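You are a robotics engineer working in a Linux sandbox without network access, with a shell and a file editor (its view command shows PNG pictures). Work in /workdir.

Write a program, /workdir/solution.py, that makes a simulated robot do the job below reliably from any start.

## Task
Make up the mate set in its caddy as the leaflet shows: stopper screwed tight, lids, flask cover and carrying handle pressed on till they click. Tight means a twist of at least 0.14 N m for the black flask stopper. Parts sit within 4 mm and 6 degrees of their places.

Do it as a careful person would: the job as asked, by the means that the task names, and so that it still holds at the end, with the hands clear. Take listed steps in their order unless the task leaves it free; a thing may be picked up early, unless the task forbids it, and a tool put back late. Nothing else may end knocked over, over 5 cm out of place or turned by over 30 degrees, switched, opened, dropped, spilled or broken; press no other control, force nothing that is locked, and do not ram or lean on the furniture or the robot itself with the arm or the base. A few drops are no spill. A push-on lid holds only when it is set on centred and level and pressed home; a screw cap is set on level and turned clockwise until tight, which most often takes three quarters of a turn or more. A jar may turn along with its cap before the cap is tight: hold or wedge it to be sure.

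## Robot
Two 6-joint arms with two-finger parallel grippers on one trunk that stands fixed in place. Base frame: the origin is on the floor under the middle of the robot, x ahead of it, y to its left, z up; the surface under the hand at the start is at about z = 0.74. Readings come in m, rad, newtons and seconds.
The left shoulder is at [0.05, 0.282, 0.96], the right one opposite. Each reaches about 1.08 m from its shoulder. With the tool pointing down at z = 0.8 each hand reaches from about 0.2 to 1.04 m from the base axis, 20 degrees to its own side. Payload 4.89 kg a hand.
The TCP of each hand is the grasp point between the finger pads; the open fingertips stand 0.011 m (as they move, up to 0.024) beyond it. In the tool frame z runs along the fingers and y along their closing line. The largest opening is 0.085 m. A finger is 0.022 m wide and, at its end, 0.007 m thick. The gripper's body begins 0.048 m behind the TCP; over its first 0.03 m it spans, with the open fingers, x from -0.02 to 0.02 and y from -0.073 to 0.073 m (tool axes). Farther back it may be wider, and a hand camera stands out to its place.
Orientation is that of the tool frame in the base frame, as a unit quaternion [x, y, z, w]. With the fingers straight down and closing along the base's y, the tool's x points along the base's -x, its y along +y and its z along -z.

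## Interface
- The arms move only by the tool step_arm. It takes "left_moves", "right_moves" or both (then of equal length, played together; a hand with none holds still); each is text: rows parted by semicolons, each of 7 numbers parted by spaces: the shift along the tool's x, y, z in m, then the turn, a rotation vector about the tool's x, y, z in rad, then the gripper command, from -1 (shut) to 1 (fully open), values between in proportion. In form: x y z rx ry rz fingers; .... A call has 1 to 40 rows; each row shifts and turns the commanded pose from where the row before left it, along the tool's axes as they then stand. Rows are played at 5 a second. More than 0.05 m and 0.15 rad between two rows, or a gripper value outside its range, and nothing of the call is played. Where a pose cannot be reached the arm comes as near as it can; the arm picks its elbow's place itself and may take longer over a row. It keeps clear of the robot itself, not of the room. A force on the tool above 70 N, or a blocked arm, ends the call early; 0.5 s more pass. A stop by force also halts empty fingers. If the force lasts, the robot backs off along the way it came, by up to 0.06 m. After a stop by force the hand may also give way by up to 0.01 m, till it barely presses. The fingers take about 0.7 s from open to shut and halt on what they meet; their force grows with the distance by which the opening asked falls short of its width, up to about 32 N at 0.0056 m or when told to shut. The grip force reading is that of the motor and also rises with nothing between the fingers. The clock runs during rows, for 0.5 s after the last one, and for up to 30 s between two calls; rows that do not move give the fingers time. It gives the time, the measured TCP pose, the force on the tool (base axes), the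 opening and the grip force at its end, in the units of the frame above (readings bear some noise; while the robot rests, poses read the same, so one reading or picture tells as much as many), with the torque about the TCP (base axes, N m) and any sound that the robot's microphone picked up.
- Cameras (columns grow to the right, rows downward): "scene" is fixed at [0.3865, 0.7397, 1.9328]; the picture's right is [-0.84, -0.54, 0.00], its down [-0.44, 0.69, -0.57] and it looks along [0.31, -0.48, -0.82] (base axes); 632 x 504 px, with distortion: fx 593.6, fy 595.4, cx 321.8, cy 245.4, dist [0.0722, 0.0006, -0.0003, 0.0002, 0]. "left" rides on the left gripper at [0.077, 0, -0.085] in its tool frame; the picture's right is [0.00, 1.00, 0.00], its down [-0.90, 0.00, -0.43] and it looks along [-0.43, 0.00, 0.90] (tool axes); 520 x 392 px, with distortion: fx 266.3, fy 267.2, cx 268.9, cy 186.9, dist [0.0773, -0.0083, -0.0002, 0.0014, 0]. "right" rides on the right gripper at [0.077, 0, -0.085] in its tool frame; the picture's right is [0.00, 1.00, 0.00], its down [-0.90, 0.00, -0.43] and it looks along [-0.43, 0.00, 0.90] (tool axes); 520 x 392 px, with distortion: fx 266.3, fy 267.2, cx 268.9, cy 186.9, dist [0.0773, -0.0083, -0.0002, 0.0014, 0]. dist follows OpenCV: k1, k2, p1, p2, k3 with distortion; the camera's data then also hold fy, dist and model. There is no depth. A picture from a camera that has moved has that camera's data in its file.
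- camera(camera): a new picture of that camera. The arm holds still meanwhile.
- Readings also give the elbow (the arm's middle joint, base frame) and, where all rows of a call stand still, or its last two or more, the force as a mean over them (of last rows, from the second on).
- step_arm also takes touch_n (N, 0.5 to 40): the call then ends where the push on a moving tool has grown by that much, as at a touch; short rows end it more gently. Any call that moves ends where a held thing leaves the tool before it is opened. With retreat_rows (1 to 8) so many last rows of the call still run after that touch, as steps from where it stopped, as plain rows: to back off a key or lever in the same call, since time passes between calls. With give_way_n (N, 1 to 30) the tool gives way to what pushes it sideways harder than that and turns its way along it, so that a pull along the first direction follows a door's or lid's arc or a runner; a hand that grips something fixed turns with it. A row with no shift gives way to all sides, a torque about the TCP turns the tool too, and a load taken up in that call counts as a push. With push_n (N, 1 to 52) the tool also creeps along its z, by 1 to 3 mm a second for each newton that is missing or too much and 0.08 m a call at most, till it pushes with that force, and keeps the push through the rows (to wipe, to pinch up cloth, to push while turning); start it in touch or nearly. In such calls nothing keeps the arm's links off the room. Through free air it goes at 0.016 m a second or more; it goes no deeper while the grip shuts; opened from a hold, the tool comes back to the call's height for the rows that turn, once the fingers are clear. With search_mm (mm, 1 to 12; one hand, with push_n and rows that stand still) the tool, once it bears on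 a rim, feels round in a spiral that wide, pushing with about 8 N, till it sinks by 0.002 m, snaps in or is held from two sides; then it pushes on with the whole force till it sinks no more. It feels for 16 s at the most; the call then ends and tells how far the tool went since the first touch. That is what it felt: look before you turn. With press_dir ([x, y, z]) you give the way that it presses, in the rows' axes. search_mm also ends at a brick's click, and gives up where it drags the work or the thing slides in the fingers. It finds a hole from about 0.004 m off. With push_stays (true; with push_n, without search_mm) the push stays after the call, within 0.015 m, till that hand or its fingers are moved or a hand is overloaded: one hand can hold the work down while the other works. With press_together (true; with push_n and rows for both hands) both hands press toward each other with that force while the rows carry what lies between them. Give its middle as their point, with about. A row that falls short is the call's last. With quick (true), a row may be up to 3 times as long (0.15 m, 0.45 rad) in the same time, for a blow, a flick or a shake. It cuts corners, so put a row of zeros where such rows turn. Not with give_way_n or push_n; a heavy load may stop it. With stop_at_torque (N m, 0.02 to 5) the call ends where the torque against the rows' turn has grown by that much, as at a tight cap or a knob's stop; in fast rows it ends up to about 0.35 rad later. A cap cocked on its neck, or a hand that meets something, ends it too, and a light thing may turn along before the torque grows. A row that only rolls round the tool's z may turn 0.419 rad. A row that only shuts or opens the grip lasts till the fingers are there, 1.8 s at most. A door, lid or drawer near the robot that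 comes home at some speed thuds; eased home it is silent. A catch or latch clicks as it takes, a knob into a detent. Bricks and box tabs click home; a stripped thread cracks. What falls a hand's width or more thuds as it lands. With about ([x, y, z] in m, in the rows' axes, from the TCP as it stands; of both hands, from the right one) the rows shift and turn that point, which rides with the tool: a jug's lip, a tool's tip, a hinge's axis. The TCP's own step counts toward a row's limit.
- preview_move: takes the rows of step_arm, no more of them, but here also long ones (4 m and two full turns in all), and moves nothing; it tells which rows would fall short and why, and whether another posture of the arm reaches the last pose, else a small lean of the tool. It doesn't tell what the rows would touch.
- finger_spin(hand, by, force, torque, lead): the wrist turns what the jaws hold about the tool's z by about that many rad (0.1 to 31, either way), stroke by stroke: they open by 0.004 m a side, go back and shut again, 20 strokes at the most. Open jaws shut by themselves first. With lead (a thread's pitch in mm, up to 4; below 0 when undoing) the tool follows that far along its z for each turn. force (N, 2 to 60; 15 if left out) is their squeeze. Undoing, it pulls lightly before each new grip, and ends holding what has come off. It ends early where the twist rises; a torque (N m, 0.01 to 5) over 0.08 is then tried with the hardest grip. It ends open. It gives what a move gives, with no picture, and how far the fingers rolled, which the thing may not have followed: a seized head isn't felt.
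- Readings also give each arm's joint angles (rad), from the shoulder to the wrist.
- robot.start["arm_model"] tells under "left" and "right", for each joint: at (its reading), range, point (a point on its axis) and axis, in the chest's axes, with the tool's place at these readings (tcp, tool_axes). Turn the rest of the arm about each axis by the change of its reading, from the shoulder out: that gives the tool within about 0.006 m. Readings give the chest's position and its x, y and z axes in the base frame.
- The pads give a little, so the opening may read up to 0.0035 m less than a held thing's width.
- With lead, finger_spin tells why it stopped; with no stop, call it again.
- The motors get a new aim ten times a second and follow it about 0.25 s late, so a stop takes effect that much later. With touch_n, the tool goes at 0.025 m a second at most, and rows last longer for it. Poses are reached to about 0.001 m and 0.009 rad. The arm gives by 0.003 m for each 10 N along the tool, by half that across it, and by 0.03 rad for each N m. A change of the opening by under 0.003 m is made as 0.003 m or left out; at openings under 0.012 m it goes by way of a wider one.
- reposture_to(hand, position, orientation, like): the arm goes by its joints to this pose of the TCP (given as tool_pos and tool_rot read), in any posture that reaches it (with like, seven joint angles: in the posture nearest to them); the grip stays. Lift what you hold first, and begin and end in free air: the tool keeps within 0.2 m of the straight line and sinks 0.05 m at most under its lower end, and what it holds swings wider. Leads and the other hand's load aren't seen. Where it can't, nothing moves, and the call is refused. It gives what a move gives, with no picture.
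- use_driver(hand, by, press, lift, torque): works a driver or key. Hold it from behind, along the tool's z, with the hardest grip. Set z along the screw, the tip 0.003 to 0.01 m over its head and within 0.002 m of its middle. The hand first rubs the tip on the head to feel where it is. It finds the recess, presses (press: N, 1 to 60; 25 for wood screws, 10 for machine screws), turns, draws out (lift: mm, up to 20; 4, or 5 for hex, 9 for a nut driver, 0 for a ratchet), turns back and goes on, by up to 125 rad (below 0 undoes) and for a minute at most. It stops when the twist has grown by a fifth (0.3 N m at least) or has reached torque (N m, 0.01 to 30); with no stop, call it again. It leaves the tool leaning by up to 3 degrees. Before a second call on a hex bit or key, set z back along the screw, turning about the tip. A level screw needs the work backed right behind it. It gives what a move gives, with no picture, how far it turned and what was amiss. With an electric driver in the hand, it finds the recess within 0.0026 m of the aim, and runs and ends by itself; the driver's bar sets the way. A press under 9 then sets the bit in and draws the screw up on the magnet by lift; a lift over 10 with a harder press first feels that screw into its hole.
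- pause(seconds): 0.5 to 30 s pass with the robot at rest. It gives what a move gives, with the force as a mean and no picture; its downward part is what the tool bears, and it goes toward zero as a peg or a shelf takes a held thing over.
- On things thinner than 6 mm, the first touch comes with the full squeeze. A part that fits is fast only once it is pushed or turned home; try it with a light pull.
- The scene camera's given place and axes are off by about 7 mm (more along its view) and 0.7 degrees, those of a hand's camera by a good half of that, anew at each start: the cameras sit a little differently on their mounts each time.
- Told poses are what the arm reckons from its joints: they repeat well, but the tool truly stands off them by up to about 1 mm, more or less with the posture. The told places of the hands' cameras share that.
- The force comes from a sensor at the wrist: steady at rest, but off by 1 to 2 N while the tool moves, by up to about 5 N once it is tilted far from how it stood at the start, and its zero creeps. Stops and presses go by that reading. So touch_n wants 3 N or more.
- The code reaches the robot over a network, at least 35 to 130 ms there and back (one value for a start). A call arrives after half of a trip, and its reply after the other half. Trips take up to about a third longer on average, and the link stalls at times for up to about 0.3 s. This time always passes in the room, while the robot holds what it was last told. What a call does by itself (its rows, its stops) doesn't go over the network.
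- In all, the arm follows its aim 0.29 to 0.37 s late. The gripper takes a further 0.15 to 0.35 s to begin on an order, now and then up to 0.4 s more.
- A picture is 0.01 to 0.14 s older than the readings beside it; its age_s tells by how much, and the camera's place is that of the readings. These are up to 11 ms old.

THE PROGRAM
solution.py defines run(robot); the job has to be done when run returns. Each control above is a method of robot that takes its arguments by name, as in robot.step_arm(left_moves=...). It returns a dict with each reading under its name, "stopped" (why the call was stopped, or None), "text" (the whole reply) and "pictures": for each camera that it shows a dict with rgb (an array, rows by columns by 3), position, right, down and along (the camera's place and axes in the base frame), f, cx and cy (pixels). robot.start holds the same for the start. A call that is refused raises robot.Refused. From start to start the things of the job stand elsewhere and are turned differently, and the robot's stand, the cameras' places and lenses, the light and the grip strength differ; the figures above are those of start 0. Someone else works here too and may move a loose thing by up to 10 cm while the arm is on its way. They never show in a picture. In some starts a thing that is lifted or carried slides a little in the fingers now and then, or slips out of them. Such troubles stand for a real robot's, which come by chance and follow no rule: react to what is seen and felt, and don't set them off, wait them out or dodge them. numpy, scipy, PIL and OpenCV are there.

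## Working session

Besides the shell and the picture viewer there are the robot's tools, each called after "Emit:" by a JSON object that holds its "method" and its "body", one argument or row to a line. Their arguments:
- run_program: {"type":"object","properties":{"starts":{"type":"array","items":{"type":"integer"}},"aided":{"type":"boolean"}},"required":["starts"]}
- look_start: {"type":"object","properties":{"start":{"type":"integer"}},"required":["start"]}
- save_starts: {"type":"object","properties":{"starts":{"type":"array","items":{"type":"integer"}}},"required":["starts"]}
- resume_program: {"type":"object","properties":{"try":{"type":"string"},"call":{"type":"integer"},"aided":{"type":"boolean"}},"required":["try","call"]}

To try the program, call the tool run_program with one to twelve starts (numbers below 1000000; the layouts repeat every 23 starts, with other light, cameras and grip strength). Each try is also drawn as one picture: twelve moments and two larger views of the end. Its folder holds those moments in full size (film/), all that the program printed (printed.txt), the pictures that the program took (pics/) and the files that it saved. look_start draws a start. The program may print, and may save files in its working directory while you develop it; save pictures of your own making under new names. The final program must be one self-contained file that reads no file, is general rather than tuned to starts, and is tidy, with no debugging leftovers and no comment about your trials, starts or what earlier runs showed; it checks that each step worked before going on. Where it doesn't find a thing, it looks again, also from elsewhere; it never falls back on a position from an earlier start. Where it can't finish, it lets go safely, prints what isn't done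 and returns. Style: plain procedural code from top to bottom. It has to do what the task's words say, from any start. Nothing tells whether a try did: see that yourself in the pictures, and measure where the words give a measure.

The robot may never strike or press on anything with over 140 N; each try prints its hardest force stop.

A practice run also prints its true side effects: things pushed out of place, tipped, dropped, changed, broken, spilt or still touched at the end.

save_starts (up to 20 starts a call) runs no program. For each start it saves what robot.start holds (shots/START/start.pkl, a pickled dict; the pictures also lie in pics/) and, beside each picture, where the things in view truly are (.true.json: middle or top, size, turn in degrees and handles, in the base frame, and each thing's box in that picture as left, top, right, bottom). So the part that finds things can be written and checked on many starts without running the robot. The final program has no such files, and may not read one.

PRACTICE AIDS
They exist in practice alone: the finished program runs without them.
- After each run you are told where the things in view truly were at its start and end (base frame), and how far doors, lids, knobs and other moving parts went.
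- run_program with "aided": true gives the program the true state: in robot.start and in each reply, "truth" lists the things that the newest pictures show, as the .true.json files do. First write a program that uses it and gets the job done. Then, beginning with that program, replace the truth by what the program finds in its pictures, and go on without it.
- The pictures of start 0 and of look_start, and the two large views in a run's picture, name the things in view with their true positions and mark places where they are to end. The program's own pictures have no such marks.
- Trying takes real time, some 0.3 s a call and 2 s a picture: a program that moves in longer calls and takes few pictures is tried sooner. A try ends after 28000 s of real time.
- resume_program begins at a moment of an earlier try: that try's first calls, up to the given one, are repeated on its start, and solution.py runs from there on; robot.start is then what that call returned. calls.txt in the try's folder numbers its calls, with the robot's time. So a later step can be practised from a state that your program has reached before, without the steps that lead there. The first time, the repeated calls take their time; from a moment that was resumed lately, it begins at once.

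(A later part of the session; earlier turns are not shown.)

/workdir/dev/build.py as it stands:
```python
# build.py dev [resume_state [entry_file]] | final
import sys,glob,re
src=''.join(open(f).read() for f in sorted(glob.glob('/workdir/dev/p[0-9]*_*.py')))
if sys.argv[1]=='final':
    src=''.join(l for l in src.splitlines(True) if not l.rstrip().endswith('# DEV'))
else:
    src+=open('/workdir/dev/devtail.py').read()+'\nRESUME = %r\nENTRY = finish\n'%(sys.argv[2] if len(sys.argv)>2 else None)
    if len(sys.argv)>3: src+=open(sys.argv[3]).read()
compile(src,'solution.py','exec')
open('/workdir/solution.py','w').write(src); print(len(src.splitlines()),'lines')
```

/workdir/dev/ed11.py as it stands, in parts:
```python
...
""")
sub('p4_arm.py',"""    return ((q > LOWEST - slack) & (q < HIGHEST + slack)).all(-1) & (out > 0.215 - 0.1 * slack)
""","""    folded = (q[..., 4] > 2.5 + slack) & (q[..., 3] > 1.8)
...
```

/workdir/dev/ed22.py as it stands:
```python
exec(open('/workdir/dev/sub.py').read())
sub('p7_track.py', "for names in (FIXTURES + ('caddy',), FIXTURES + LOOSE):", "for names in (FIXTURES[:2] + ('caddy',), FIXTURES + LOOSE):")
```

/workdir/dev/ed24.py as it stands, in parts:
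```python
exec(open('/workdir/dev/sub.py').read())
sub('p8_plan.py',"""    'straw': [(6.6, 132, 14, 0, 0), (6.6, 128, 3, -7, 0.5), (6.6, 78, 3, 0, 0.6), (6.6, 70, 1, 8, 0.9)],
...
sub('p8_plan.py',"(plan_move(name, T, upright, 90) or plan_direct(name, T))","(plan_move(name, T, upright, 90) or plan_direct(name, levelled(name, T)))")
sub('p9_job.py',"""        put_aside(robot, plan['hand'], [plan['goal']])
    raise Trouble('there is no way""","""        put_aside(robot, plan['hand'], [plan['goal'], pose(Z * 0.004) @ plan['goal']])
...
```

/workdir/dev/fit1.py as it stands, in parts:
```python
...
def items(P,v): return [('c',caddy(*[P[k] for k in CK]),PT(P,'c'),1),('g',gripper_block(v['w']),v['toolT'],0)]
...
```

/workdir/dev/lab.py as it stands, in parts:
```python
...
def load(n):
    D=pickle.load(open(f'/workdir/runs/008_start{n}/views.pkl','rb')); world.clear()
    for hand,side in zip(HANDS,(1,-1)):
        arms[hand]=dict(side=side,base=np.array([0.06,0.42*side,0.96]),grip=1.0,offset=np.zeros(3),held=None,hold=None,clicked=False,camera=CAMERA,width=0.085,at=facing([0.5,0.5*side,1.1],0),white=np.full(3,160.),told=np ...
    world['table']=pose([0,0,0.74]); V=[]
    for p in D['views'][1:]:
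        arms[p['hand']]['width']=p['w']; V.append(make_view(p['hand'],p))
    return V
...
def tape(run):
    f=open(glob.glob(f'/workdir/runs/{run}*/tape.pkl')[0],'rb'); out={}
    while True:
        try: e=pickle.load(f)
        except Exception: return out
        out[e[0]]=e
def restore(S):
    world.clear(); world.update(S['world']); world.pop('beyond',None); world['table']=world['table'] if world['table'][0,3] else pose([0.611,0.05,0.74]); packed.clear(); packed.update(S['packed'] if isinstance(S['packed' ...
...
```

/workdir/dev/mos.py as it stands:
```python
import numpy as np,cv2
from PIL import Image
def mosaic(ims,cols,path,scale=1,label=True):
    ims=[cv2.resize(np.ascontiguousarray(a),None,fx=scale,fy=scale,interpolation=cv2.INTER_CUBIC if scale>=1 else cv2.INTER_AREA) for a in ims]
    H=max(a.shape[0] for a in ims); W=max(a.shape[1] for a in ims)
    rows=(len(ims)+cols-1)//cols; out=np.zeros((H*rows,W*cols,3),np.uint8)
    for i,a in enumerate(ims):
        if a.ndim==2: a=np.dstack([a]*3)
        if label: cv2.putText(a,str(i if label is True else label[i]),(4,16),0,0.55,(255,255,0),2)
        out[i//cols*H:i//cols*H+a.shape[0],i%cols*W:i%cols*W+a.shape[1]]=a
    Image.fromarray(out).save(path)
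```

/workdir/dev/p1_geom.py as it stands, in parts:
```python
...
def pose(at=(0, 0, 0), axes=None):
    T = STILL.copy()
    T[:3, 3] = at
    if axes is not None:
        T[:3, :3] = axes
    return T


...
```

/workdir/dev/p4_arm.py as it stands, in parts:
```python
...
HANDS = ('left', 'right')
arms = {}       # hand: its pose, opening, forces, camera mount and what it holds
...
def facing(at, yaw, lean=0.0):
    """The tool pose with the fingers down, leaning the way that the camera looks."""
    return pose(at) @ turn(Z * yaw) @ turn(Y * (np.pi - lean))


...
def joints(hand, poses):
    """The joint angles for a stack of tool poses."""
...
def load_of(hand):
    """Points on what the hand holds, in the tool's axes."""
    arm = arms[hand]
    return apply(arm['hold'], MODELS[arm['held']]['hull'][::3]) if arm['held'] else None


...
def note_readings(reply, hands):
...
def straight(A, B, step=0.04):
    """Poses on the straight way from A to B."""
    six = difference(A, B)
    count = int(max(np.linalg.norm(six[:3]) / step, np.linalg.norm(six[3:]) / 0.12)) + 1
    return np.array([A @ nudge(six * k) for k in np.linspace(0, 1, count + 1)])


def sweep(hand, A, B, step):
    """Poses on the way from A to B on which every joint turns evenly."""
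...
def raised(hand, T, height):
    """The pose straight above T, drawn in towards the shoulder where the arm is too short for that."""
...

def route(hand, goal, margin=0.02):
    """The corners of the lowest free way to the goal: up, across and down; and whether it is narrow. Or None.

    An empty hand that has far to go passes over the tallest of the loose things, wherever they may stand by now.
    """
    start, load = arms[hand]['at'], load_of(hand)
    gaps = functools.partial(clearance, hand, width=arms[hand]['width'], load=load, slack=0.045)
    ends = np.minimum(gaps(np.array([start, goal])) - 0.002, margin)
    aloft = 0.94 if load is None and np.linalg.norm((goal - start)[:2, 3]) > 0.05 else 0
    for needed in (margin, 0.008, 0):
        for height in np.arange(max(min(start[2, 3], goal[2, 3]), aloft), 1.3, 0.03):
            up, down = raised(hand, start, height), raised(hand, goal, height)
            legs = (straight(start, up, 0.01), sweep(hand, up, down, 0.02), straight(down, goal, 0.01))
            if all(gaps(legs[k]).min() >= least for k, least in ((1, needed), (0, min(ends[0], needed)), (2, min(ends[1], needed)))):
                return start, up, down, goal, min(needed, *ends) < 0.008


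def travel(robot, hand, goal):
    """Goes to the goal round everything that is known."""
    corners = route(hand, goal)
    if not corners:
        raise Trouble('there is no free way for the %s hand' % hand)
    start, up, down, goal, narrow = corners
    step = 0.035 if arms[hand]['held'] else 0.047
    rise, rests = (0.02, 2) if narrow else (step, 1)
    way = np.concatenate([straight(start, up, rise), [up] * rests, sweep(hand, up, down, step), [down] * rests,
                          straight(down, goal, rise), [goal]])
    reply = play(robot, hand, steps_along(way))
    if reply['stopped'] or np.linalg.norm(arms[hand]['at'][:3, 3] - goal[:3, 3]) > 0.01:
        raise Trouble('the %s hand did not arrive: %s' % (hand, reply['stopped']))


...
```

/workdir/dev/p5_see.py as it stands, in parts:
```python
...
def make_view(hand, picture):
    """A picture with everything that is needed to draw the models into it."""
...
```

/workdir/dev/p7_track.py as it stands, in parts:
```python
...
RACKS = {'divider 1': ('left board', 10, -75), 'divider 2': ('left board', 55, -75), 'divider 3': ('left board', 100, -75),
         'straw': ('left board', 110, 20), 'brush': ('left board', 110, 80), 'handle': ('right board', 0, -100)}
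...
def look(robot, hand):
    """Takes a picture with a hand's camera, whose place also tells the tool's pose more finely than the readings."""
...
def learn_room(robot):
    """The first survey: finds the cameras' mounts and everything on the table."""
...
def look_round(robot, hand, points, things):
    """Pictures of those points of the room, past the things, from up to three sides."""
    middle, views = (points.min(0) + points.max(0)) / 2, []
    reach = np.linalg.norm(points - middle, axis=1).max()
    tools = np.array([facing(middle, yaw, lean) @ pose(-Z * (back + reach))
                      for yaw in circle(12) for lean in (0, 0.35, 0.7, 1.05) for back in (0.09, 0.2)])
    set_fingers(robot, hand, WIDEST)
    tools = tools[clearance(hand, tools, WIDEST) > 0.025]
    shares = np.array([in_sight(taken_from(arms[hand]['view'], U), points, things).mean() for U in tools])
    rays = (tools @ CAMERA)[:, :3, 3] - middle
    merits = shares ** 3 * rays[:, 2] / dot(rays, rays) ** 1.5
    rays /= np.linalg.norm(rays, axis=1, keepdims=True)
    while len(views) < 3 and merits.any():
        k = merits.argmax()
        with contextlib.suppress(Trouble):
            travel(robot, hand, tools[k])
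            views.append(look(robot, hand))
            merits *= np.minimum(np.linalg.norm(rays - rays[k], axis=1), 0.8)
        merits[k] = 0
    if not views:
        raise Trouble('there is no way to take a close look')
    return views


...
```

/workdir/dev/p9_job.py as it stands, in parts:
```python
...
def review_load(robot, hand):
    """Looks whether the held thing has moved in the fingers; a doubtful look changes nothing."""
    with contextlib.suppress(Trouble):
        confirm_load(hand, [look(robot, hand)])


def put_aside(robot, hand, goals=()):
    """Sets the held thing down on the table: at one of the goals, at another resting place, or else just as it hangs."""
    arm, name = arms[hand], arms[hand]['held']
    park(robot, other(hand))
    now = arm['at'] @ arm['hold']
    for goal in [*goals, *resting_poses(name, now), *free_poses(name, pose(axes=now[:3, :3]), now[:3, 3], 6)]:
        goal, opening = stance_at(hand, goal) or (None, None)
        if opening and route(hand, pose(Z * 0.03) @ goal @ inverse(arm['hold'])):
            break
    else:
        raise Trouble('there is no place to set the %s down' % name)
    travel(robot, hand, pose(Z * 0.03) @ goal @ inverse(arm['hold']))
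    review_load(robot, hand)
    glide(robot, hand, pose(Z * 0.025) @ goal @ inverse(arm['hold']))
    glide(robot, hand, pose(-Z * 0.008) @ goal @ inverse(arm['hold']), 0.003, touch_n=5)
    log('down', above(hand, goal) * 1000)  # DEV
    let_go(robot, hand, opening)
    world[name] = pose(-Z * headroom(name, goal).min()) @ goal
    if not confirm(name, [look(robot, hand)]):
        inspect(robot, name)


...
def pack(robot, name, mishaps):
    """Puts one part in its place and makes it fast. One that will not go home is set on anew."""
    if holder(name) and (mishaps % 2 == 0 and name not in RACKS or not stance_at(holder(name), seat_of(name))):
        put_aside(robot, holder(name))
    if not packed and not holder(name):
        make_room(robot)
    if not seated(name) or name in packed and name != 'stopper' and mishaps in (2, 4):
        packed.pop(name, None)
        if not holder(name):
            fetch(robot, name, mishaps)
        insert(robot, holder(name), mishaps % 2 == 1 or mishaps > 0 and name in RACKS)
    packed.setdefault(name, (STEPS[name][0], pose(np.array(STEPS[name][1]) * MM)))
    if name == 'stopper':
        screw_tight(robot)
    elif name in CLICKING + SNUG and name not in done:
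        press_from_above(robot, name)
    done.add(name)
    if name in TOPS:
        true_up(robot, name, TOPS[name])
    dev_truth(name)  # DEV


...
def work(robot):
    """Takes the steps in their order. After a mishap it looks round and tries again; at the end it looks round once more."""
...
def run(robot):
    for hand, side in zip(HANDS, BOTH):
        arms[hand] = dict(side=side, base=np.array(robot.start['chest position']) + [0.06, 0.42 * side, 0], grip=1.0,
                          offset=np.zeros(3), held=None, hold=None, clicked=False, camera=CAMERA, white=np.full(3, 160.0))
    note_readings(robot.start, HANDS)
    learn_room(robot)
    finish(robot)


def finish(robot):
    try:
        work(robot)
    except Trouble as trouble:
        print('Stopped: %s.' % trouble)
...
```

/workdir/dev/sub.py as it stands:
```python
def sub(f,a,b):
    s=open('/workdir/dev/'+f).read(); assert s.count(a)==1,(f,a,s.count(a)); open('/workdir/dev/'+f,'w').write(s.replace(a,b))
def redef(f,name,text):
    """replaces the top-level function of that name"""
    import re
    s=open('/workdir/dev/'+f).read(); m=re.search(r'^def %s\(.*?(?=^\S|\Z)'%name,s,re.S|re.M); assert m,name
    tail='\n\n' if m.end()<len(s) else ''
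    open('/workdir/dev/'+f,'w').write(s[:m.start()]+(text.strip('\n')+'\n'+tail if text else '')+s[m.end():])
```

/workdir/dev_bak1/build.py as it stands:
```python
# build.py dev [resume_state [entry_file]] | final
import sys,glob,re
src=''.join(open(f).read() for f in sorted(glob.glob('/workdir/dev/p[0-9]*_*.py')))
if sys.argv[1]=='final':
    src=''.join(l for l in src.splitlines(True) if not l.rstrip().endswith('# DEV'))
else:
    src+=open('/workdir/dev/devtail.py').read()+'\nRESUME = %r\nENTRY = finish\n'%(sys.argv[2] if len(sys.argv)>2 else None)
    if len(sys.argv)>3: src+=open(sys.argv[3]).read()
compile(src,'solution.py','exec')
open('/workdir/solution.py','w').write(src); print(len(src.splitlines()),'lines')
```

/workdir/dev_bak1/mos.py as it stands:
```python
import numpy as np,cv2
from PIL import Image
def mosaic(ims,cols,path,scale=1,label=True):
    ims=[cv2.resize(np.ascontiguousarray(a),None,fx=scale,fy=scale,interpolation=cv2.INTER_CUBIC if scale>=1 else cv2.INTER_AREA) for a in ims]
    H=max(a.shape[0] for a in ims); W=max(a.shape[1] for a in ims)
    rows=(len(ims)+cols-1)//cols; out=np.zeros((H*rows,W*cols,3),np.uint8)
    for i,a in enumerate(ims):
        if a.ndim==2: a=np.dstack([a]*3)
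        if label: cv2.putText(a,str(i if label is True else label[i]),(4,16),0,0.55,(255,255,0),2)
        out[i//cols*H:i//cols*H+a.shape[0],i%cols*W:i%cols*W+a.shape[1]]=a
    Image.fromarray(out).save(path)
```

```bash
cd /workdir/dev; cat > x88.py <<'E'
exec(open('/workdir/dev/lab.py').read())
np.set_printoptions(precision=1,suppress=True,linewidth=200)
f=open('/workdir/runs/035_start135/tape.pkl','rb'); recs={}
while True:
    try: r=pickle.load(f)
    except EOFError: break
    if 630<=r[0]<=644: recs[r[0]]=r
for k,r in recs.items(): print(k,r[1],list(r[2])[:2], np.array(r[3].get('left_tool_pos'))*1000, np.array(r[3].get('right_tool_pos'))*1000,r[3].get('stopped'))
S=recs[638][4]; restore(S)
r=recs[638][3]
note_readings(r,HANDS)
for h in HANDS: print(h,arms[h]['at'][:3,3]*1000,arms[h]['at'][:3,2], joints(h,arms[h]['at']))
hand='right'; goal=facing([0.5,-0.5,1.1],0); start=arms[hand]['at']
gaps=functools.partial(clearance,hand,width=arms[hand]['width'],load=None,slack=0.045)
print(gaps(np.array([start,goal]))*1000)
for height in np.arange(max(min(start[2,3],goal[2,3]),0.94),1.3,0.03):
    up,down=raised(hand,start,height),raised(hand,goal,height)
    legs=(straight(start,up,0.01),sweep(hand,up,down,0.02),straight(down,goal,0.01))
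    print(round(height,2),[round(gaps(l).min()*1000,1) for l in legs], gaps(legs[1])[::3]*1000)
E
export OMP_NUM_THREADS=1 OPENBLAS_NUM_THREADS=1; python x88.py
```

```text
Traceback (most recent call last):
  File "/workdir/dev/x88.py", line 8, in <module>
    for k,r in recs.items(): print(k,r[1],list(r[2])[:2], np.array(r[3].get('left_tool_pos'))*1000, np.array(r[3].get('right_tool_pos'))*1000,r[3].get('stopped'))
                                                          ~~~~~~~~~~~~~~~~~~~~~~~~~~~~~~~~~~~^~~~~
TypeError: unsupported operand type(s) for *: 'NoneType' and 'int'
```

```bash
cd /workdir/dev; python - <<'E'
s=open('x88.py').read()
s=s.replace("np.array(r[3].get('left_tool_pos'))*1000, np.array(r[3].get('right_tool_pos'))*1000","np.array(r[3].get('left_tool_pos',0))*1000, np.array(r[3].get('right_tool_pos',0))*1000")
s=s.replace("r=recs[638][3]\nnote_readings(r,HANDS)\n","arms['right']['at']=make_view('right',dict(recs[638][3]['pictures']['right'],rgb=cv2.imdecode(recs[638][3]['pictures']['right']['rgb'],1)))['tool']\n")
open('x88.py','w').write(s)
E
export OMP_NUM_THREADS=1 OPENBLAS_NUM_THREADS=1; python x88.py
```

```text
630 camera ['camera'] 0 0 None
631 step_arm ['left_moves'] [663.5 132.2 961. ] [ 499.8 -500.3 1098. ] None
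632 step_arm ['right_moves'] [663.5 132.2 961.1] [ 499.8 -500.3 1098.1] None
633 step_arm ['right_moves'] [663.5 131.9 961.1] [ 676.9    0.5 1007.9] None
634 camera ['camera'] 0 0 None
635 step_arm ['right_moves'] [663.2 132.1 961.2] [ 500.5   29.7 1093.1] None
636 camera ['camera'] 0 0 None
637 step_arm ['right_moves'] [663.2 132.  961.2] [499.4 131.7 954. ] None
638 camera ['camera'] 0 0 None
639 step_arm ['left_moves'] [663.2 132.  961.2] [499.4 131.7 954. ] None
640 step_arm ['left_moves'] [ 662.9  131.7 1011.7] [499.4 131.8 954. ] None
641 step_arm ['right_moves'] [ 662.7  131.7 1011.6] [ 499.2  131.9 1003.9] None
642 step_arm ['left_moves'] [ 719.9  501.  1100.8] [ 498.7  131.7 1003.8] None
643 step_arm ['right_moves'] [ 719.9  501.2 1100.6] [ 620.1 -391.4 1088.1] None
644 camera ['camera'] 0 0 None
left [664.3 130.  958.6] [ 0.  0. -1.] [0.2 0.5 1.5 1.9 1.6 1.1]
right [499.6 132.9 954.8] [ 0.9 -0.  -0.5] [1.  0.6 1.8 3.2 2.4 0.6]
[40. 40.]
0.95 [np.float64(40.0), np.float64(-9.0), np.float64(40.0)] [40.  40.  22.5  1.3 -4.  38.1 40.  40.  40.  40.  40.  40.  40.  40.  40.  40. ]
0.98 [np.float64(40.0), np.float64(-20.0), np.float64(40.0)] [ 40.   40.   22.6 -12.5  -5.2  40.   40.   40.   40.   40.   40.   40.   40.   40.   40.   40. ]
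1.01 [np.float64(37.2), np.float64(-25.4), np.float64(40.0)] [ 37.2  26.7   5.9 -25.4  -3.1  40.   40.   40.   40.   40.   40.   40.   40.   40.   40.   40. ]
1.04 [np.float64(25.6), np.float64(-29.8), np.float64(40.0)] [ 25.6  20.9 -10.7 -20.    6.5  40.   40.   40.   40.   40.   40.   40.   40.   40.   40.   40. ]
1.07 [np.float64(15.5), np.float64(-21.5), np.float64(40.0)] [ 15.5  18.5  -6.6 -12.2  18.8  40.   40.   40.   40.   40.   40.   40.   40.   40.   40.   40. ]
1.1 [np.float64(3.3), np.float64(-6.7), np.float64(40.0)] [ 3.3 11.1  6.1  1.8 32.2 40.  40.  40.  40.  40.  40.  40.  40.  40.  40.  40. ]
1.13 [np.float64(-4.2), np.float64(-17.3), np.float64(40.0)] [ -4.2 -11.7 -10.   23.5  40.   40.   40.   40.   40.   40.   40.   40.   40.   40.   40.   40. ]
1.16 [np.float64(-16.9), np.float64(-34.2), np.float64(40.0)] [-16.9 -31.6 -19.6  19.8  40.   40.   40.   40.   40.   40.   40.   40.   40.   40.   40.   40. ]
1.19 [np.float64(-23.4), np.float64(-43.2), np.float64(40.0)] [-23.4 -37.6 -15.6  21.   40.   40.   40.   40.   40.   40.   40.   40.   40.   40.   40.   40. ]
1.22 [np.float64(-24.1), np.float64(-37.0), np.float64(40.0)] [-22.9 -30.   -4.6  29.7  40.   40.   40.   40.   40.   40.   40.   40.   40.   40.   40.   40. ]
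1.25 [np.float64(-24.1), np.float64(-15.4), np.float64(40.0)] [-15.4 -11.5  13.7  40.   40.   40.   40.   40.   40.   40.   40.   40.   40.   40.   40.   40. ]
1.28 [np.float64(-24.1), np.float64(-1.9), np.float64(40.0)] [-1.9 15.3 33.1 40.  40.  40.  40.  40.  40.  40.  40.  40.  40.  40.  40.  40. ]
```

```bash
cd /workdir/dev; grep -n "route(" p*.py; cat > ed25.py <<'E'
exec(open('/workdir/dev/sub.py').read())
sub('p4_arm.py',"def route(hand, goal, margin=0.02):","def route(hand, start, goal, margin=0.02):")
sub('p4_arm.py',"    start, load = arms[hand]['at'], load_of(hand)\n    gaps","    load = load_of(hand)\n    gaps")
sub('p4_arm.py',"corners = route(hand, goal)","corners = route(hand, arms[hand]['at'], goal)")
sub('p9_job.py',"route(hand, pose(Z * 0.03)","route(hand, arm['at'], pose(Z * 0.03)")
sub('p7_track.py',"""    \"\"\"Pictures of those points of the room, past the things, from up to three sides.\"\"\"
    middle, views = (points.min(0) + points.max(0)) / 2, []""","""    \"\"\"Pictures of those points of the room, past the things, from up to three sides that have a free way back.\"\"\"
    middle, home, views = (points.min(0) + points.max(0)) / 2, arms[hand]['at'], []""")
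sub('p7_track.py',"""        with contextlib.suppress(Trouble):
            travel(robot, hand, tools[k])
            views.append(look(robot, hand))
            merits *= np.minimum(np.linalg.norm(rays - rays[k], axis=1), 0.8)
""","""        with contextlib.suppress(Trouble):
            if not views or route(hand, tools[k], home):
                travel(robot, hand, tools[k])
                views.append(look(robot, hand))
                merits *= np.minimum(np.linalg.norm(rays - rays[k], axis=1), 0.8)
""")
sub('p9_job.py',"mishaps % 2 == 1 or mishaps > 0 and name in RACKS)","mishaps % 2 == 1 or mishaps in (2, 4) and name in RACKS)")
sub('p9_job.py',"""    learn_room(robot)
    finish(robot)


def finish(robot):
    try:
        work(robot)
""","""    learn_room(robot)
    finish(robot)


def finish(robot):
    try:
        work(robot)
""")
E
python ed25.py; grep -n "route(" p*.py x8*.py lab.py devtail.py; sed -n 1,135p p2_shape.py
```

```text
p4_arm.py:226:def route(hand, goal, margin=0.02):
p4_arm.py:245:    corners = route(hand, goal)
p9_job.py:90:        if opening and route(hand, pose(Z * 0.03) @ goal @ inverse(arm['hold'])):
p4_arm.py:226:def route(hand, start, goal, margin=0.02):
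p4_arm.py:245:    corners = route(hand, arms[hand]['at'], goal)
p7_track.py:241:            if not views or route(hand, tools[k], home):
p9_job.py:90:        if opening and route(hand, arm['at'], pose(Z * 0.03) @ goal @ inverse(arm['hold'])):


# ---------------------------------------------------------------- models of the things (given in mm)

COLOURS = ['table', 'pine', 'brown', 'blue', 'green', 'red', 'yellow', 'white', 'black', 'steel', 'dark']


def rod(a, b, radius, colour='table', rims='', caps='', bore=0):
    """A cylinder from a to b. Of its ends ('a', 'b'), rims names those that show an edge and caps the closed ones."""
    return dict(a=np.array(a) * MM, b=np.array(b) * MM, radius=radius * MM, colour=colour, rims=rims, caps=caps, bore=bore * MM)


def drum(low, high, radius, colour='table', rims='ab', caps='', x=0, y=0, bore=0):
    return rod([x, y, low], [x, y, high], radius, colour, rims, caps, bore)


def box(xs, ys, zs, colour='table'):
    low, high = np.sort(np.array([xs, ys, zs]) * MM, axis=1).T
    return dict(middle=(low + high) / 2, half=(high - low) / 2, colour=colour)


def spread(a, b, step):
    count = max(1, int(round(np.linalg.norm(b - a) / step)))
    return a + np.outer((np.arange(count) + 0.5) / count, b - a)


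def line(a, b, step=4):
    points = spread(np.array(a) * MM, np.array(b) * MM, step * MM)
    return np.hstack([points, np.tile(unit(np.subtract(b, a)), (len(points), 1))])


def ring(middle, radius, axis=Z):
    turns = circle(int(np.clip(round(radius * 1.6), 12, 40)))
    u, v = swing(Z, axis)[:3, :2].T
    out = np.outer(np.cos(turns), u) + np.outer(np.sin(turns), v)
    return np.hstack([(np.array(middle) + out * radius) * MM, np.cross(axis, out)])


def frame(xs, ys, z, step=4):
    corners = [[xs[0], ys[0], z], [xs[1], ys[0], z], [xs[1], ys[1], z], [xs[0], ys[1], z]]
    return np.vstack([line(corners[i - 1], corners[i], step) for i in range(4)])


def cage(xs, ys, zs, step=4):
    posts = [line([x, y, zs[0]], [x, y, zs[1]], step) for x in xs for y in ys]
    return np.vstack([frame(xs, ys, zs[0], step), frame(xs, ys, zs[1], step)] + posts)


def model(rods=(), boxes=(), edges=(), **more):
    """Puts solids and edges together. The skin is a set of points on the solids, each with a normal and a colour."""
    edges, patches = [np.zeros((0, 6))] + list(edges), [(np.zeros((0, 3)), Z, 'table')]
    for r in rods:
        axis, size = unit(r['b'] - r['a']), r['radius'] / MM
        edges += [ring(r[end] / MM, size, axis) for end in r['rims']]
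        edges += [ring(r[end] / MM, r['bore'] / MM, axis) for end in 'ab' if r['bore']]
        for k, middle in enumerate(spread(r['a'], r['b'], 9 * MM)):
            points = ring(middle / MM, size, axis)[k % 3::3, :3]
            patches.append((points, (points - middle) / r['radius'], r['colour']))
        patches += [(ring(r[end] / MM, size * k, axis)[::2, :3], axis if end == 'b' else -axis, r['colour'])
                    for end in r['caps'] for k in (0.4, 0.8)]
    for b in boxes:
        ticks = [spread(-h * np.ones(1), h * np.ones(1), max(12 * MM, h / 6))[:, 0] for h in b['half']]
        for k, sign in np.ndindex(3, 2):
            face = [b['half'][k] * BOTH[sign] if i == k else ticks[i] for i in range(3)]
            points = b['middle'] + np.stack(np.meshgrid(*face), -1).reshape(-1, 3)
            patches.append((points, np.eye(3)[k] * BOTH[sign], b['colour']))
    m = dict(more, edges=np.vstack(edges), skin=np.vstack([points for points, _, _ in patches]))
    m['normals'] = np.vstack([normals + 0 * points for points, normals, _ in patches])
    m['colours'] = np.array([COLOURS.index(colour) for points, _, colour in patches for _ in points], int)
    m['start'] = np.array([r['a'] for r in rods]).reshape(-1, 3)
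    m['axis'] = np.array([unit(r['b'] - r['a']) for r in rods]).reshape(-1, 3)
    m['length'] = np.array([np.linalg.norm(r['b'] - r['a']) for r in rods])
    m['radius'] = np.array([r['radius'] for r in rods])
    m['solid'] = np.array([not r['bore'] for r in rods])
    m['middles'] = np.array([b['middle'] for b in boxes]).reshape(-1, 3)
    m['halves'] = np.array([b['half'] for b in boxes]).reshape(-1, 3)
    sides = [(k, c) for k, r in enumerate(rods) for c in spread(r['a'], r['b'], 4 * MM)]
    m['side_of'] = np.array([k for k, _ in sides], int)
    m['side_at'] = np.array([c for _, c in sides]).reshape(-1, 3)
    m['hull'] = np.vstack([m['edges'][:, :3], m['skin']])
    m['centre'] = (m['hull'].min(0) + m['hull'].max(0)) / 2
    m['reach'] = np.linalg.norm(m['hull'] - m['centre'], axis=1).max()
    return m


def distance(m, points):
    """Signed distance of points, given in the model's axes, from its solids."""
    best = np.full(len(points), np.inf)
    if len(m['radius']):
        d = points[:, None] - m['start']
        along = (d * m['axis']).sum(2)
        out = np.sqrt(np.maximum((d * d).sum(2) - along ** 2, 0)) - m['radius']
        over = np.abs(along - m['length'] / 2) - m['length'] / 2
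        best = (np.hypot(np.maximum(out, 0), np.maximum(over, 0)) + np.minimum(np.maximum(out, over), 0)).min(1)
    if len(m['halves']):
        d = np.abs(points[:, None] - m['middles']) - m['halves']
        best = np.minimum(best, (np.linalg.norm(np.maximum(d, 0), axis=2) + np.minimum(d.max(2), 0)).min(1))
    return best


def hidden(m, points, eye, grow):
    """Which points the model's solids, grown by that much, hide from the eye (all in the model's axes)."""
    rays = eye - points
    found = np.zeros(len(points), bool)
    if len(m['radius']):
        d = points[:, None] - m['start']
        along, rate = (d * m['axis']).sum(2), rays @ m['axis'].T + 1e-12
        a = (rays * rays).sum(1)[:, None] - rate ** 2 + 1e-12
        b = (d * rays[:, None]).sum(2) - along * rate
        root = b * b - a * ((d * d).sum(2) - along ** 2 - (m['radius'] + grow) ** 2)
        half = np.sqrt(np.maximum(root, 0))
        low, high = (-grow - along) / rate, (m['length'] + grow - along) / rate
        first, last = np.maximum(np.minimum(low, high), 0), np.minimum(np.maximum(low, high), 1)
        enter, leave = np.maximum((-b - half) / a, first), np.minimum((-b + half) / a, last)
        found |= ((root > 0) & (enter < leave) & (m['solid'] | (enter > first) | (leave < last))).any(1)
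    if len(m['halves']):
        d, rate = m['middles'] - points[:, None], rays[:, None] + 1e-12
        low, high = (d - m['halves'] - grow) / rate, (d + m['halves'] + grow) / rate
        found |= (np.maximum(np.minimum(low, high).max(2), 0) < np.minimum(np.maximum(low, high).min(2), 1)).any(1)
    return found


def outline(m, eye):
    """Points and directions of all edges of a model as seen from the eye, the sides of its rods included."""
    k = m['side_of']
    axis, radius = m['axis'][k], m['radius'][k][:, None]
    to_eye = eye - m['side_at']
    to_eye -= axis * (to_eye * axis).sum(1, keepdims=True)
    far = np.maximum(np.linalg.norm(to_eye, axis=1, keepdims=True), 1e-9)
    cosine = np.minimum(radius / far, 1)
    middle = m['side_at'] + to_eye / far * radius * cosine
    across = np.cross(axis, to_eye / far) * radius * np.sqrt(1 - cosine ** 2)
    points = np.vstack([m['edges'][:, :3], middle + across, middle - across])
    real = np.r_[np.ones(len(m['edges']), bool), cosine[:, 0] < 0.95, cosine[:, 0] < 0.95]
    return points, np.vstack([m['edges'][:, 3:], axis, axis]), real
```

```bash
cd /workdir/dev; cat > ed26.py <<'E'
exec(open('/workdir/dev/sub.py').read())
sub('p7_track.py',"if not views or route(hand, tools[k], home):","if route(hand, tools[k], home):")
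E
python ed26.py; python build.py dev; cp p*.py ../backup/
```

```text
2360 lines
```

Emit:
{"method": "run_program", "body": {
  "starts": [185,187,188,190,191,192,193,172]
}}

```text
start 185: the program ran to its end; ended at 1163 s after 520 calls; force stops 0; side effects: none; picture: runs/036_start185/film.png
truly, at the start (base frame, m): mate caddy middle [0.83, -0.04, 0.768], turned -159.0 degrees; caddy divider middle [0.83, 0.18, 0.784], turned 0.0 degrees; caddy divider middle [0.875, 0.18, 0.784], turned 0.0 degrees; caddy divider middle [0.92, 0.18, 0.784], turned 0.0 degrees; slim blue flask middle [0.734, 0.466, 0.768], turned -176.0 degrees; small wooden mate middle [0.751, 0.161, 0.791], turned -135.0 degrees; steel mate straw middle [0.93, 0.275, 0.826], turned -90.0 degrees; straw brush middle [0.93, 0.335, 0.814], turned -90.0 degrees; green yerba tin middle [0.895, -0.314, 0.789], turned 2.0 degrees; white pourer middle [0.812, -0.352, 0.764], turned -23.0 degrees; red sugar tin middle [1.013, -0.27, 0.784], turned -162.0 degrees; white pourer middle [0.974, -0.368, 0.764], turned -173.0 degrees; black flask stopper middle [0.692, 0.281, 0.765], turned -46.0 degrees; steel flask cover middle [0.684, 0.389, 0.766], turned 76.0 degrees; green tin lid middle [0.652, -0.381, 0.765], turned -138.0 degrees; red tin lid middle [0.688, -0.248, 0.766], turned -79.0 degrees
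truly, at the end (base frame, m): mate caddy middle [0.722, -0.042, 0.768], turned 90.0 degrees; caddy divider middle [0.711, -0.11, 0.781], turned -90.0 degrees; caddy divider middle [0.712, -0.042, 0.781], turned -90.0 degrees; caddy divider middle [0.712, 0.026, 0.781], turned -90.0 degrees; slim blue flask middle [0.712, -0.143, 0.819], turned 112.0 degrees; small wooden mate middle [0.712, 0.06, 0.788], turned 154.0 degrees; steel mate straw middle [0.761, -0.111, 0.821], turned -54.0 degrees; straw brush middle [0.762, 0.026, 0.808], turned -85.0 degrees; green yerba tin middle [0.712, -0.076, 0.786], turned 86.0 degrees; red sugar tin middle [0.712, -0.007, 0.786], turned -84.0 degrees; steel flask cover middle [0.712, -0.143, 0.894], turned 92.0 degrees; green tin lid middle [0.712, -0.076, 0.831], turned -84.0 degrees; red tin lid middle [0.712, -0.007, 0.831], turned 129.0 degrees; carrying handle middle [0.712, -0.042, 0.864], turned 90.0 degrees
The set is made up.
t 1163 cpu 91 packed 16 troubles 0

start 187: the program ran to its end; ended at 1407 s after 616 calls; force stops 0; side effects: none; picture: runs/036_start187/film.png
truly, at the start (base frame, m): mate caddy middle [0.849, 0.025, 0.768], turned 178.0 degrees; caddy divider middle [0.826, 0.176, 0.784], turned 8.0 degrees; caddy divider middle [0.871, 0.182, 0.784], turned 8.0 degrees; caddy divider middle [0.916, 0.188, 0.784], turned 8.0 degrees; slim blue flask middle [0.827, 0.341, 0.822], turned -168.0 degrees; small wooden mate middle [0.743, 0.162, 0.791], turned -82.0 degrees; steel mate straw middle [0.912, 0.284, 0.826], turned -82.0 degrees; straw brush middle [0.904, 0.343, 0.813], turned -82.0 degrees; green yerba tin middle [0.871, -0.302, 0.789], turned 83.0 degrees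; white pourer middle [0.996, -0.185, 0.753], turned 137.0 degrees; red sugar tin middle [0.91, -0.39, 0.789], turned -90.0 degrees; white pourer middle [1.005, -0.36, 0.76], turned 145.0 degrees; black flask stopper middle [0.746, 0.265, 0.765], turned 87.0 degrees; steel flask cover middle [0.725, 0.374, 0.769], turned 97.0 degrees; green tin lid middle [0.672, -0.236, 0.764], turned -173.0 degrees; red tin lid middle [0.653, -0.393, 0.765], turned -110.0 degrees
truly, at the end (base frame, m): mate caddy middle [0.751, -0.054, 0.768], turned 73.0 degrees; caddy divider middle [0.722, -0.116, 0.781], turned -107.0 degrees; caddy divider middle [0.741, -0.051, 0.781], turned -107.0 degrees; caddy divider middle [0.761, 0.014, 0.781], turned -107.0 degrees; slim blue flask middle [0.712, -0.147, 0.819], turned 153.0 degrees; small wooden mate middle [0.77, 0.047, 0.788], turned 168.0 degrees; steel mate straw middle [0.769, -0.13, 0.821], turned 3.0 degrees; straw brush middle [0.808, 0.001, 0.808], turned -92.0 degrees; green yerba tin middle [0.731, -0.084, 0.786], turned 162.0 degrees; red sugar tin middle [0.752, -0.018, 0.786], turned 30.0 degrees; steel flask cover middle [0.712, -0.147, 0.894], turned -21.0 degrees; green tin lid middle [0.731, -0.084, 0.831], turned -28.0 degrees; red tin lid middle [0.752, -0.018, 0.831], turned -77.0 degrees; carrying handle middle [0.741, -0.051, 0.864], turned 73.0 degrees
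The set is made up.
t 1407 cpu 104 packed 16 troubles 2

start 188: the program ran to its end; ended at 1787 s after 784 calls; force stops 0; side effects: none; picture: runs/036_start188/film.png
truly, at the start (base frame, m): mate caddy middle [0.824, 0.124, 0.768], turned 37.0 degrees; caddy divider middle [0.828, 0.378, 0.784], turned 0.0 degrees; caddy divider middle [0.873, 0.379, 0.784], turned 0.0 degrees; caddy divider middle [0.918, 0.379, 0.784], turned 0.0 degrees; slim blue flask middle [0.823, 0.509, 0.822], turned -33.0 degrees; small wooden mate middle [0.743, 0.375, 0.791], turned -90.0 degrees; steel mate straw middle [0.927, 0.474, 0.826], turned -90.0 degrees; straw brush middle [0.927, 0.534, 0.813], turned -90.0 degrees; green yerba tin middle [0.899, -0.078, 0.789], turned -5.0 degrees; white pourer middle [0.823, -0.161, 0.764], turned 53.0 degrees; red sugar tin middle [0.91, -0.19, 0.789], turned -90.0 degrees; white pourer middle [0.984, -0.146, 0.764], turned -179.0 degrees; black flask stopper middle [0.694, 0.461, 0.766], turned -121.0 degrees; steel flask cover middle [0.669, 0.547, 0.769], turned -62.0 degrees; green tin lid middle [0.744, -0.071, 0.769], turned -153.0 degrees; red tin lid middle [0.74, -0.19, 0.769], turned 180.0 degrees
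truly, at the end (base frame, m): mate caddy middle [0.693, 0.121, 0.768], turned 90.0 degrees; slim blue flask middle [0.681, 0.019, 0.819], turned -71.0 degrees; small wooden mate middle [0.683, 0.223, 0.788], turned -174.0 degrees; steel mate straw middle [0.731, 0.052, 0.821], turned -81.0 degrees; straw brush middle [0.732, 0.189, 0.808], turned -95.0 degrees; steel flask cover middle [0.681, 0.019, 0.894], turned -124.0 degrees; red tin lid middle [0.684, 0.156, 0.831], turned -180.0 degrees; carrying handle middle [0.682, 0.121, 0.864], turned 90.0 degrees
The set is made up.
t 1787 cpu 210 packed 16 troubles 3

start 190: the program ran to its end; ended at 1696 s after 715 calls; force stops 0; side effects: none; picture: runs/036_start190/film.png
truly, at the start (base frame, m): mate caddy middle [0.774, -0.161, 0.768], turned 9.0 degrees; caddy divider middle [0.829, 0.187, 0.784], turned -1.0 degrees; caddy divider middle [0.874, 0.186, 0.784], turned -1.0 degrees; caddy divider middle [0.919, 0.185, 0.784], turned -1.0 degrees; slim blue flask middle [0.785, 0.365, 0.822], turned 168.0 degrees; small wooden mate middle [0.736, 0.168, 0.791], turned 49.0 degrees; steel mate straw middle [0.931, 0.28, 0.826], turned -91.0 degrees; straw brush middle [0.932, 0.34, 0.813], turned -91.0 degrees; green yerba tin middle [1.02, -0.339, 0.783], turned -86.0 degrees; white pourer middle [0.863, -0.303, 0.764], turned 93.0 degrees; red sugar tin middle [0.997, -0.175, 0.778], turned 152.0 degrees; white pourer middle [0.825, -0.39, 0.764], turned -90.0 degrees; black flask stopper middle [0.915, 0.435, 0.754], turned 77.0 degrees; steel flask cover middle [0.673, 0.34, 0.769], turned -166.0 degrees; green tin lid middle [0.695, -0.299, 0.769], turned -92.0 degrees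; red tin lid middle [0.695, -0.39, 0.769], turned -101.0 degrees
truly, at the end (base frame, m): mate caddy middle [0.751, -0.043, 0.768], turned 73.0 degrees; caddy divider middle [0.722, -0.105, 0.781], turned -107.0 degrees; caddy divider middle [0.741, -0.04, 0.781], turned -107.0 degrees; caddy divider middle [0.761, 0.025, 0.781], turned -107.0 degrees; slim blue flask middle [0.713, -0.136, 0.819], turned 133.0 degrees; small wooden mate middle [0.771, 0.058, 0.788], turned -36.0 degrees; steel mate straw middle [0.769, -0.119, 0.821], turned -34.0 degrees; straw brush middle [0.809, 0.011, 0.808], turned -99.0 degrees; green yerba tin middle [0.732, -0.071, 0.786], turned -22.0 degrees; red sugar tin middle [0.753, -0.008, 0.786], turned 11.0 degrees; steel flask cover middle [0.713, -0.136, 0.894], turned 130.0 degrees; green tin lid middle [0.732, -0.071, 0.831], turned 18.0 degrees; red tin lid middle [0.753, -0.008, 0.831], turned 27.0 degrees; carrying handle middle [0.741, -0.04, 0.864], turned 73.0 degrees
The set is made up.
t 1696 cpu 173 packed 16 troubles 2

start 191: the program ran to its end; ended at 3035 s after 1028 calls; force stops 5, the hardest at 91 N; side effects: mate sugar lid on the floor; tee basket was pushed out of place; picture: runs/036_start191/film.png
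truly, at the start (base frame, m): mate caddy middle [0.845, 0.097, 0.768], turned 27.0 degrees; caddy divider middle [0.873, 0.33, 0.784], turned -3.0 degrees; caddy divider middle [0.918, 0.328, 0.784], turned -3.0 degrees; caddy divider middle [0.963, 0.325, 0.784], turned -3.0 degrees; slim blue flask middle [0.875, 0.444, 0.822], turned -179.0 degrees; small wooden mate middle [0.762, 0.316, 0.791], turned 166.0 degrees; steel mate straw middle [0.979, 0.419, 0.826], turned -93.0 degrees; straw brush middle [0.982, 0.479, 0.813], turned -93.0 degrees; green yerba tin middle [1.017, -0.022, 0.769], turned 9.0 degrees; white pourer middle [0.911, -0.16, 0.764], turned -180.0 degrees; red sugar tin middle [1.005, -0.228, 0.789], turned -109.0 degrees; white pourer middle [0.844, -0.236, 0.764], turned 139.0 degrees; black flask stopper middle [0.743, 0.408, 0.766], turned -13.0 degrees; steel flask cover middle [0.882, 0.549, 0.767], turned 134.0 degrees; green tin lid middle [0.727, -0.084, 0.764], turned 33.0 degrees; red tin lid middle [0.711, -0.251, 0.767], turned 135.0 degrees
truly, at the end (base frame, m): mate caddy middle [0.782, 0.074, 0.768], turned 107.0 degrees; caddy divider middle [0.792, 0.006, 0.781], turned -73.0 degrees; caddy divider middle [0.772, 0.071, 0.781], turned -73.0 degrees; caddy divider middle [0.751, 0.136, 0.781], turned -72.0 degrees; slim blue flask middle [0.803, -0.026, 0.819], turned -32.0 degrees; small wooden mate middle [0.741, 0.169, 0.788], turned 107.0 degrees; steel mate straw middle [0.979, 0.419, 0.826], turned -93.0 degrees; straw brush middle [0.982, 0.479, 0.814], turned -93.0 degrees; green yerba tin middle [0.782, 0.041, 0.786], turned -163.0 degrees; white pourer middle [0.783, 0.041, 0.83], turned -55.0 degrees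; red sugar tin middle [0.764, 0.104, 0.786], turned -12.0 degrees; white pourer middle [0.764, 0.104, 0.83], turned -68.0 degrees; black flask stopper middle [0.803, -0.026, 0.892], turned 138.0 degrees; steel flask cover middle [0.882, 0.549, 0.767], turned 134.0 degrees; green tin lid middle [0.714, -0.001, 0.758], turned -11.0 degrees; carrying handle middle [0.904, -0.421, 0.858], turned 39.0 degrees
Stopped: the red lid is not to be seen.
Not done: red lid, green lid, cover, straw, brush, handle.
t 3035 cpu 819 packed 10 troubles 19

start 192: the program ran to its end; ended at 2577 s after 1079 calls; force stops 0; side effects: none; picture: runs/036_start192/film.png
truly, at the start (base frame, m): mate caddy middle [0.833, -0.042, 0.768], turned -158.0 degrees; caddy divider middle [0.825, 0.189, 0.784], turned -3.0 degrees; caddy divider middle [0.87, 0.186, 0.784], turned -3.0 degrees; caddy divider middle [0.915, 0.184, 0.784], turned -3.0 degrees; slim blue flask middle [0.866, 0.376, 0.822], turned 0.0 degrees; small wooden mate middle [0.742, 0.166, 0.791], turned -18.0 degrees; steel mate straw middle [0.93, 0.278, 0.826], turned -93.0 degrees; straw brush middle [0.934, 0.338, 0.813], turned -93.0 degrees; green yerba tin middle [0.942, -0.226, 0.784], turned 135.0 degrees; white pourer middle [0.768, -0.291, 0.764], turned 149.0 degrees; red sugar tin middle [0.927, -0.371, 0.789], turned 2.0 degrees; white pourer middle [0.825, -0.39, 0.764], turned -90.0 degrees; black flask stopper middle [0.777, 0.274, 0.765], turned -160.0 degrees; steel flask cover middle [0.673, 0.345, 0.768], turned -1.0 degrees; green tin lid middle [0.669, -0.26, 0.765], turned -124.0 degrees; red tin lid middle [0.726, -0.391, 0.769], turned -59.0 degrees
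truly, at the end (base frame, m): mate caddy middle [0.733, -0.039, 0.768], turned -106.0 degrees; caddy divider middle [0.762, 0.023, 0.781], turned -106.0 degrees; caddy divider middle [0.743, -0.042, 0.781], turned -106.0 degrees; caddy divider middle [0.724, -0.107, 0.781], turned -106.0 degrees; slim blue flask middle [0.771, 0.057, 0.819], turned -18.0 degrees; small wooden mate middle [0.714, -0.14, 0.788], turned -117.0 degrees; steel mate straw middle [0.715, 0.038, 0.821], turned -63.0 degrees; straw brush middle [0.677, -0.094, 0.808], turned -114.0 degrees; red sugar tin middle [0.734, -0.073, 0.786], turned 83.0 degrees; steel flask cover middle [0.771, 0.057, 0.894], turned -59.0 degrees; green tin lid middle [0.753, -0.01, 0.831], turned -163.0 degrees; red tin lid middle [0.734, -0.073, 0.831], turned 44.0 degrees; carrying handle middle [0.743, -0.042, 0.864], turned 74.0 degrees
The set is made up.
t 2577 cpu 254 packed 16 troubles 12

start 193: the program ran to its end; ended at 1187 s after 548 calls; force stops 0; side effects: none; picture: runs/036_start193/film.png
truly, at the start (base frame, m): mate caddy middle [0.799, -0.063, 0.768], turned -7.0 degrees; caddy divider middle [0.823, 0.183, 0.784], turned 2.0 degrees; caddy divider middle [0.868, 0.185, 0.784], turned 2.0 degrees; caddy divider middle [0.913, 0.186, 0.784], turned 2.0 degrees; slim blue flask middle [0.851, 0.367, 0.822], turned -36.0 degrees; small wooden mate middle [0.704, 0.158, 0.791], turned -134.0 degrees; steel mate straw middle [0.92, 0.281, 0.826], turned -88.0 degrees; straw brush middle [0.918, 0.341, 0.813], turned -88.0 degrees; green yerba tin middle [0.895, -0.276, 0.789], turned 85.0 degrees; white pourer middle [0.894, -0.354, 0.764], turned -90.0 degrees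; red sugar tin middle [0.976, -0.39, 0.789], turned -37.0 degrees; white pourer middle [0.999, -0.245, 0.759], turned -125.0 degrees; black flask stopper middle [0.967, 0.23, 0.754], turned -179.0 degrees; steel flask cover middle [0.747, 0.396, 0.767], turned 54.0 degrees; green tin lid middle [0.659, -0.278, 0.767], turned -65.0 degrees; red tin lid middle [0.719, -0.386, 0.769], turned 48.0 degrees
truly, at the end (base frame, m): mate caddy middle [0.751, -0.053, 0.768], turned 73.0 degrees; caddy divider middle [0.721, -0.115, 0.781], turned -107.0 degrees; caddy divider middle [0.741, -0.049, 0.781], turned -107.0 degrees; slim blue flask middle [0.712, -0.148, 0.819], turned -80.0 degrees; steel mate straw middle [0.768, -0.129, 0.821], turned -14.0 degrees; green yerba tin middle [0.732, -0.082, 0.786], turned 158.0 degrees; red sugar tin middle [0.752, -0.017, 0.786], turned 174.0 degrees; steel flask cover middle [0.712, -0.148, 0.894], turned -63.0 degrees; green tin lid middle [0.732, -0.082, 0.831], turned -126.0 degrees; red tin lid middle [0.752, -0.017, 0.831], turned 132.0 degrees; carrying handle middle [0.741, -0.049, 0.864], turned 73.0 degrees
The set is made up.
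t 1187 cpu 84 packed 16 troubles 0

start 172: the program ran to its end; ended at 1678 s after 712 calls; force stops 0; side effects: none; picture: runs/036_start172/film.png
truly, at the start (base frame, m): mate caddy middle [0.86, 0.047, 0.768], turned -32.0 degrees; caddy divider middle [0.83, 0.28, 0.784], turned 0.0 degrees; caddy divider middle [0.875, 0.28, 0.784], turned 0.0 degrees; caddy divider middle [0.92, 0.28, 0.784], turned 0.0 degrees; slim blue flask middle [0.757, 0.566, 0.768], turned -176.0 degrees; small wooden mate middle [0.705, 0.272, 0.791], turned 15.0 degrees; steel mate straw middle [0.93, 0.375, 0.826], turned -90.0 degrees; straw brush middle [0.93, 0.435, 0.814], turned -90.0 degrees; green yerba tin middle [1.076, -0.17, 0.769], turned -100.0 degrees; white pourer middle [0.925, -0.158, 0.764], turned 8.0 degrees; red sugar tin middle [0.911, -0.289, 0.789], turned -94.0 degrees; white pourer middle [1.001, -0.257, 0.762], turned 75.0 degrees; black flask stopper middle [0.866, 0.405, 0.765], turned 17.0 degrees; steel flask cover middle [0.667, 0.471, 0.766], turned 50.0 degrees; green tin lid middle [0.701, -0.155, 0.769], turned 34.0 degrees; red tin lid middle [0.727, -0.264, 0.769], turned 72.0 degrees
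truly, at the end (base frame, m): mate caddy middle [0.731, 0.047, 0.768], turned -81.0 degrees; caddy divider middle [0.731, 0.116, 0.781], turned -82.0 degrees; caddy divider middle [0.742, 0.048, 0.781], turned -82.0 degrees; caddy divider middle [0.751, -0.019, 0.781], turned -81.0 degrees; slim blue flask middle [0.727, 0.148, 0.819], turned 5.0 degrees; small wooden mate middle [0.757, -0.053, 0.788], turned -66.0 degrees; steel mate straw middle [0.682, 0.109, 0.821], turned -63.0 degrees; straw brush middle [0.701, -0.027, 0.808], turned -98.0 degrees; green yerba tin middle [0.737, 0.082, 0.786], turned -67.0 degrees; red sugar tin middle [0.746, 0.016, 0.786], turned 4.0 degrees; steel flask cover middle [0.727, 0.148, 0.894], turned 48.0 degrees; green tin lid middle [0.737, 0.082, 0.831], turned -155.0 degrees; red tin lid middle [0.746, 0.016, 0.831], turned 144.0 degrees; carrying handle middle [0.741, 0.048, 0.864], turned 99.0 degrees
The set is made up.
t 1678 cpu 218 packed 16 troubles 2
```

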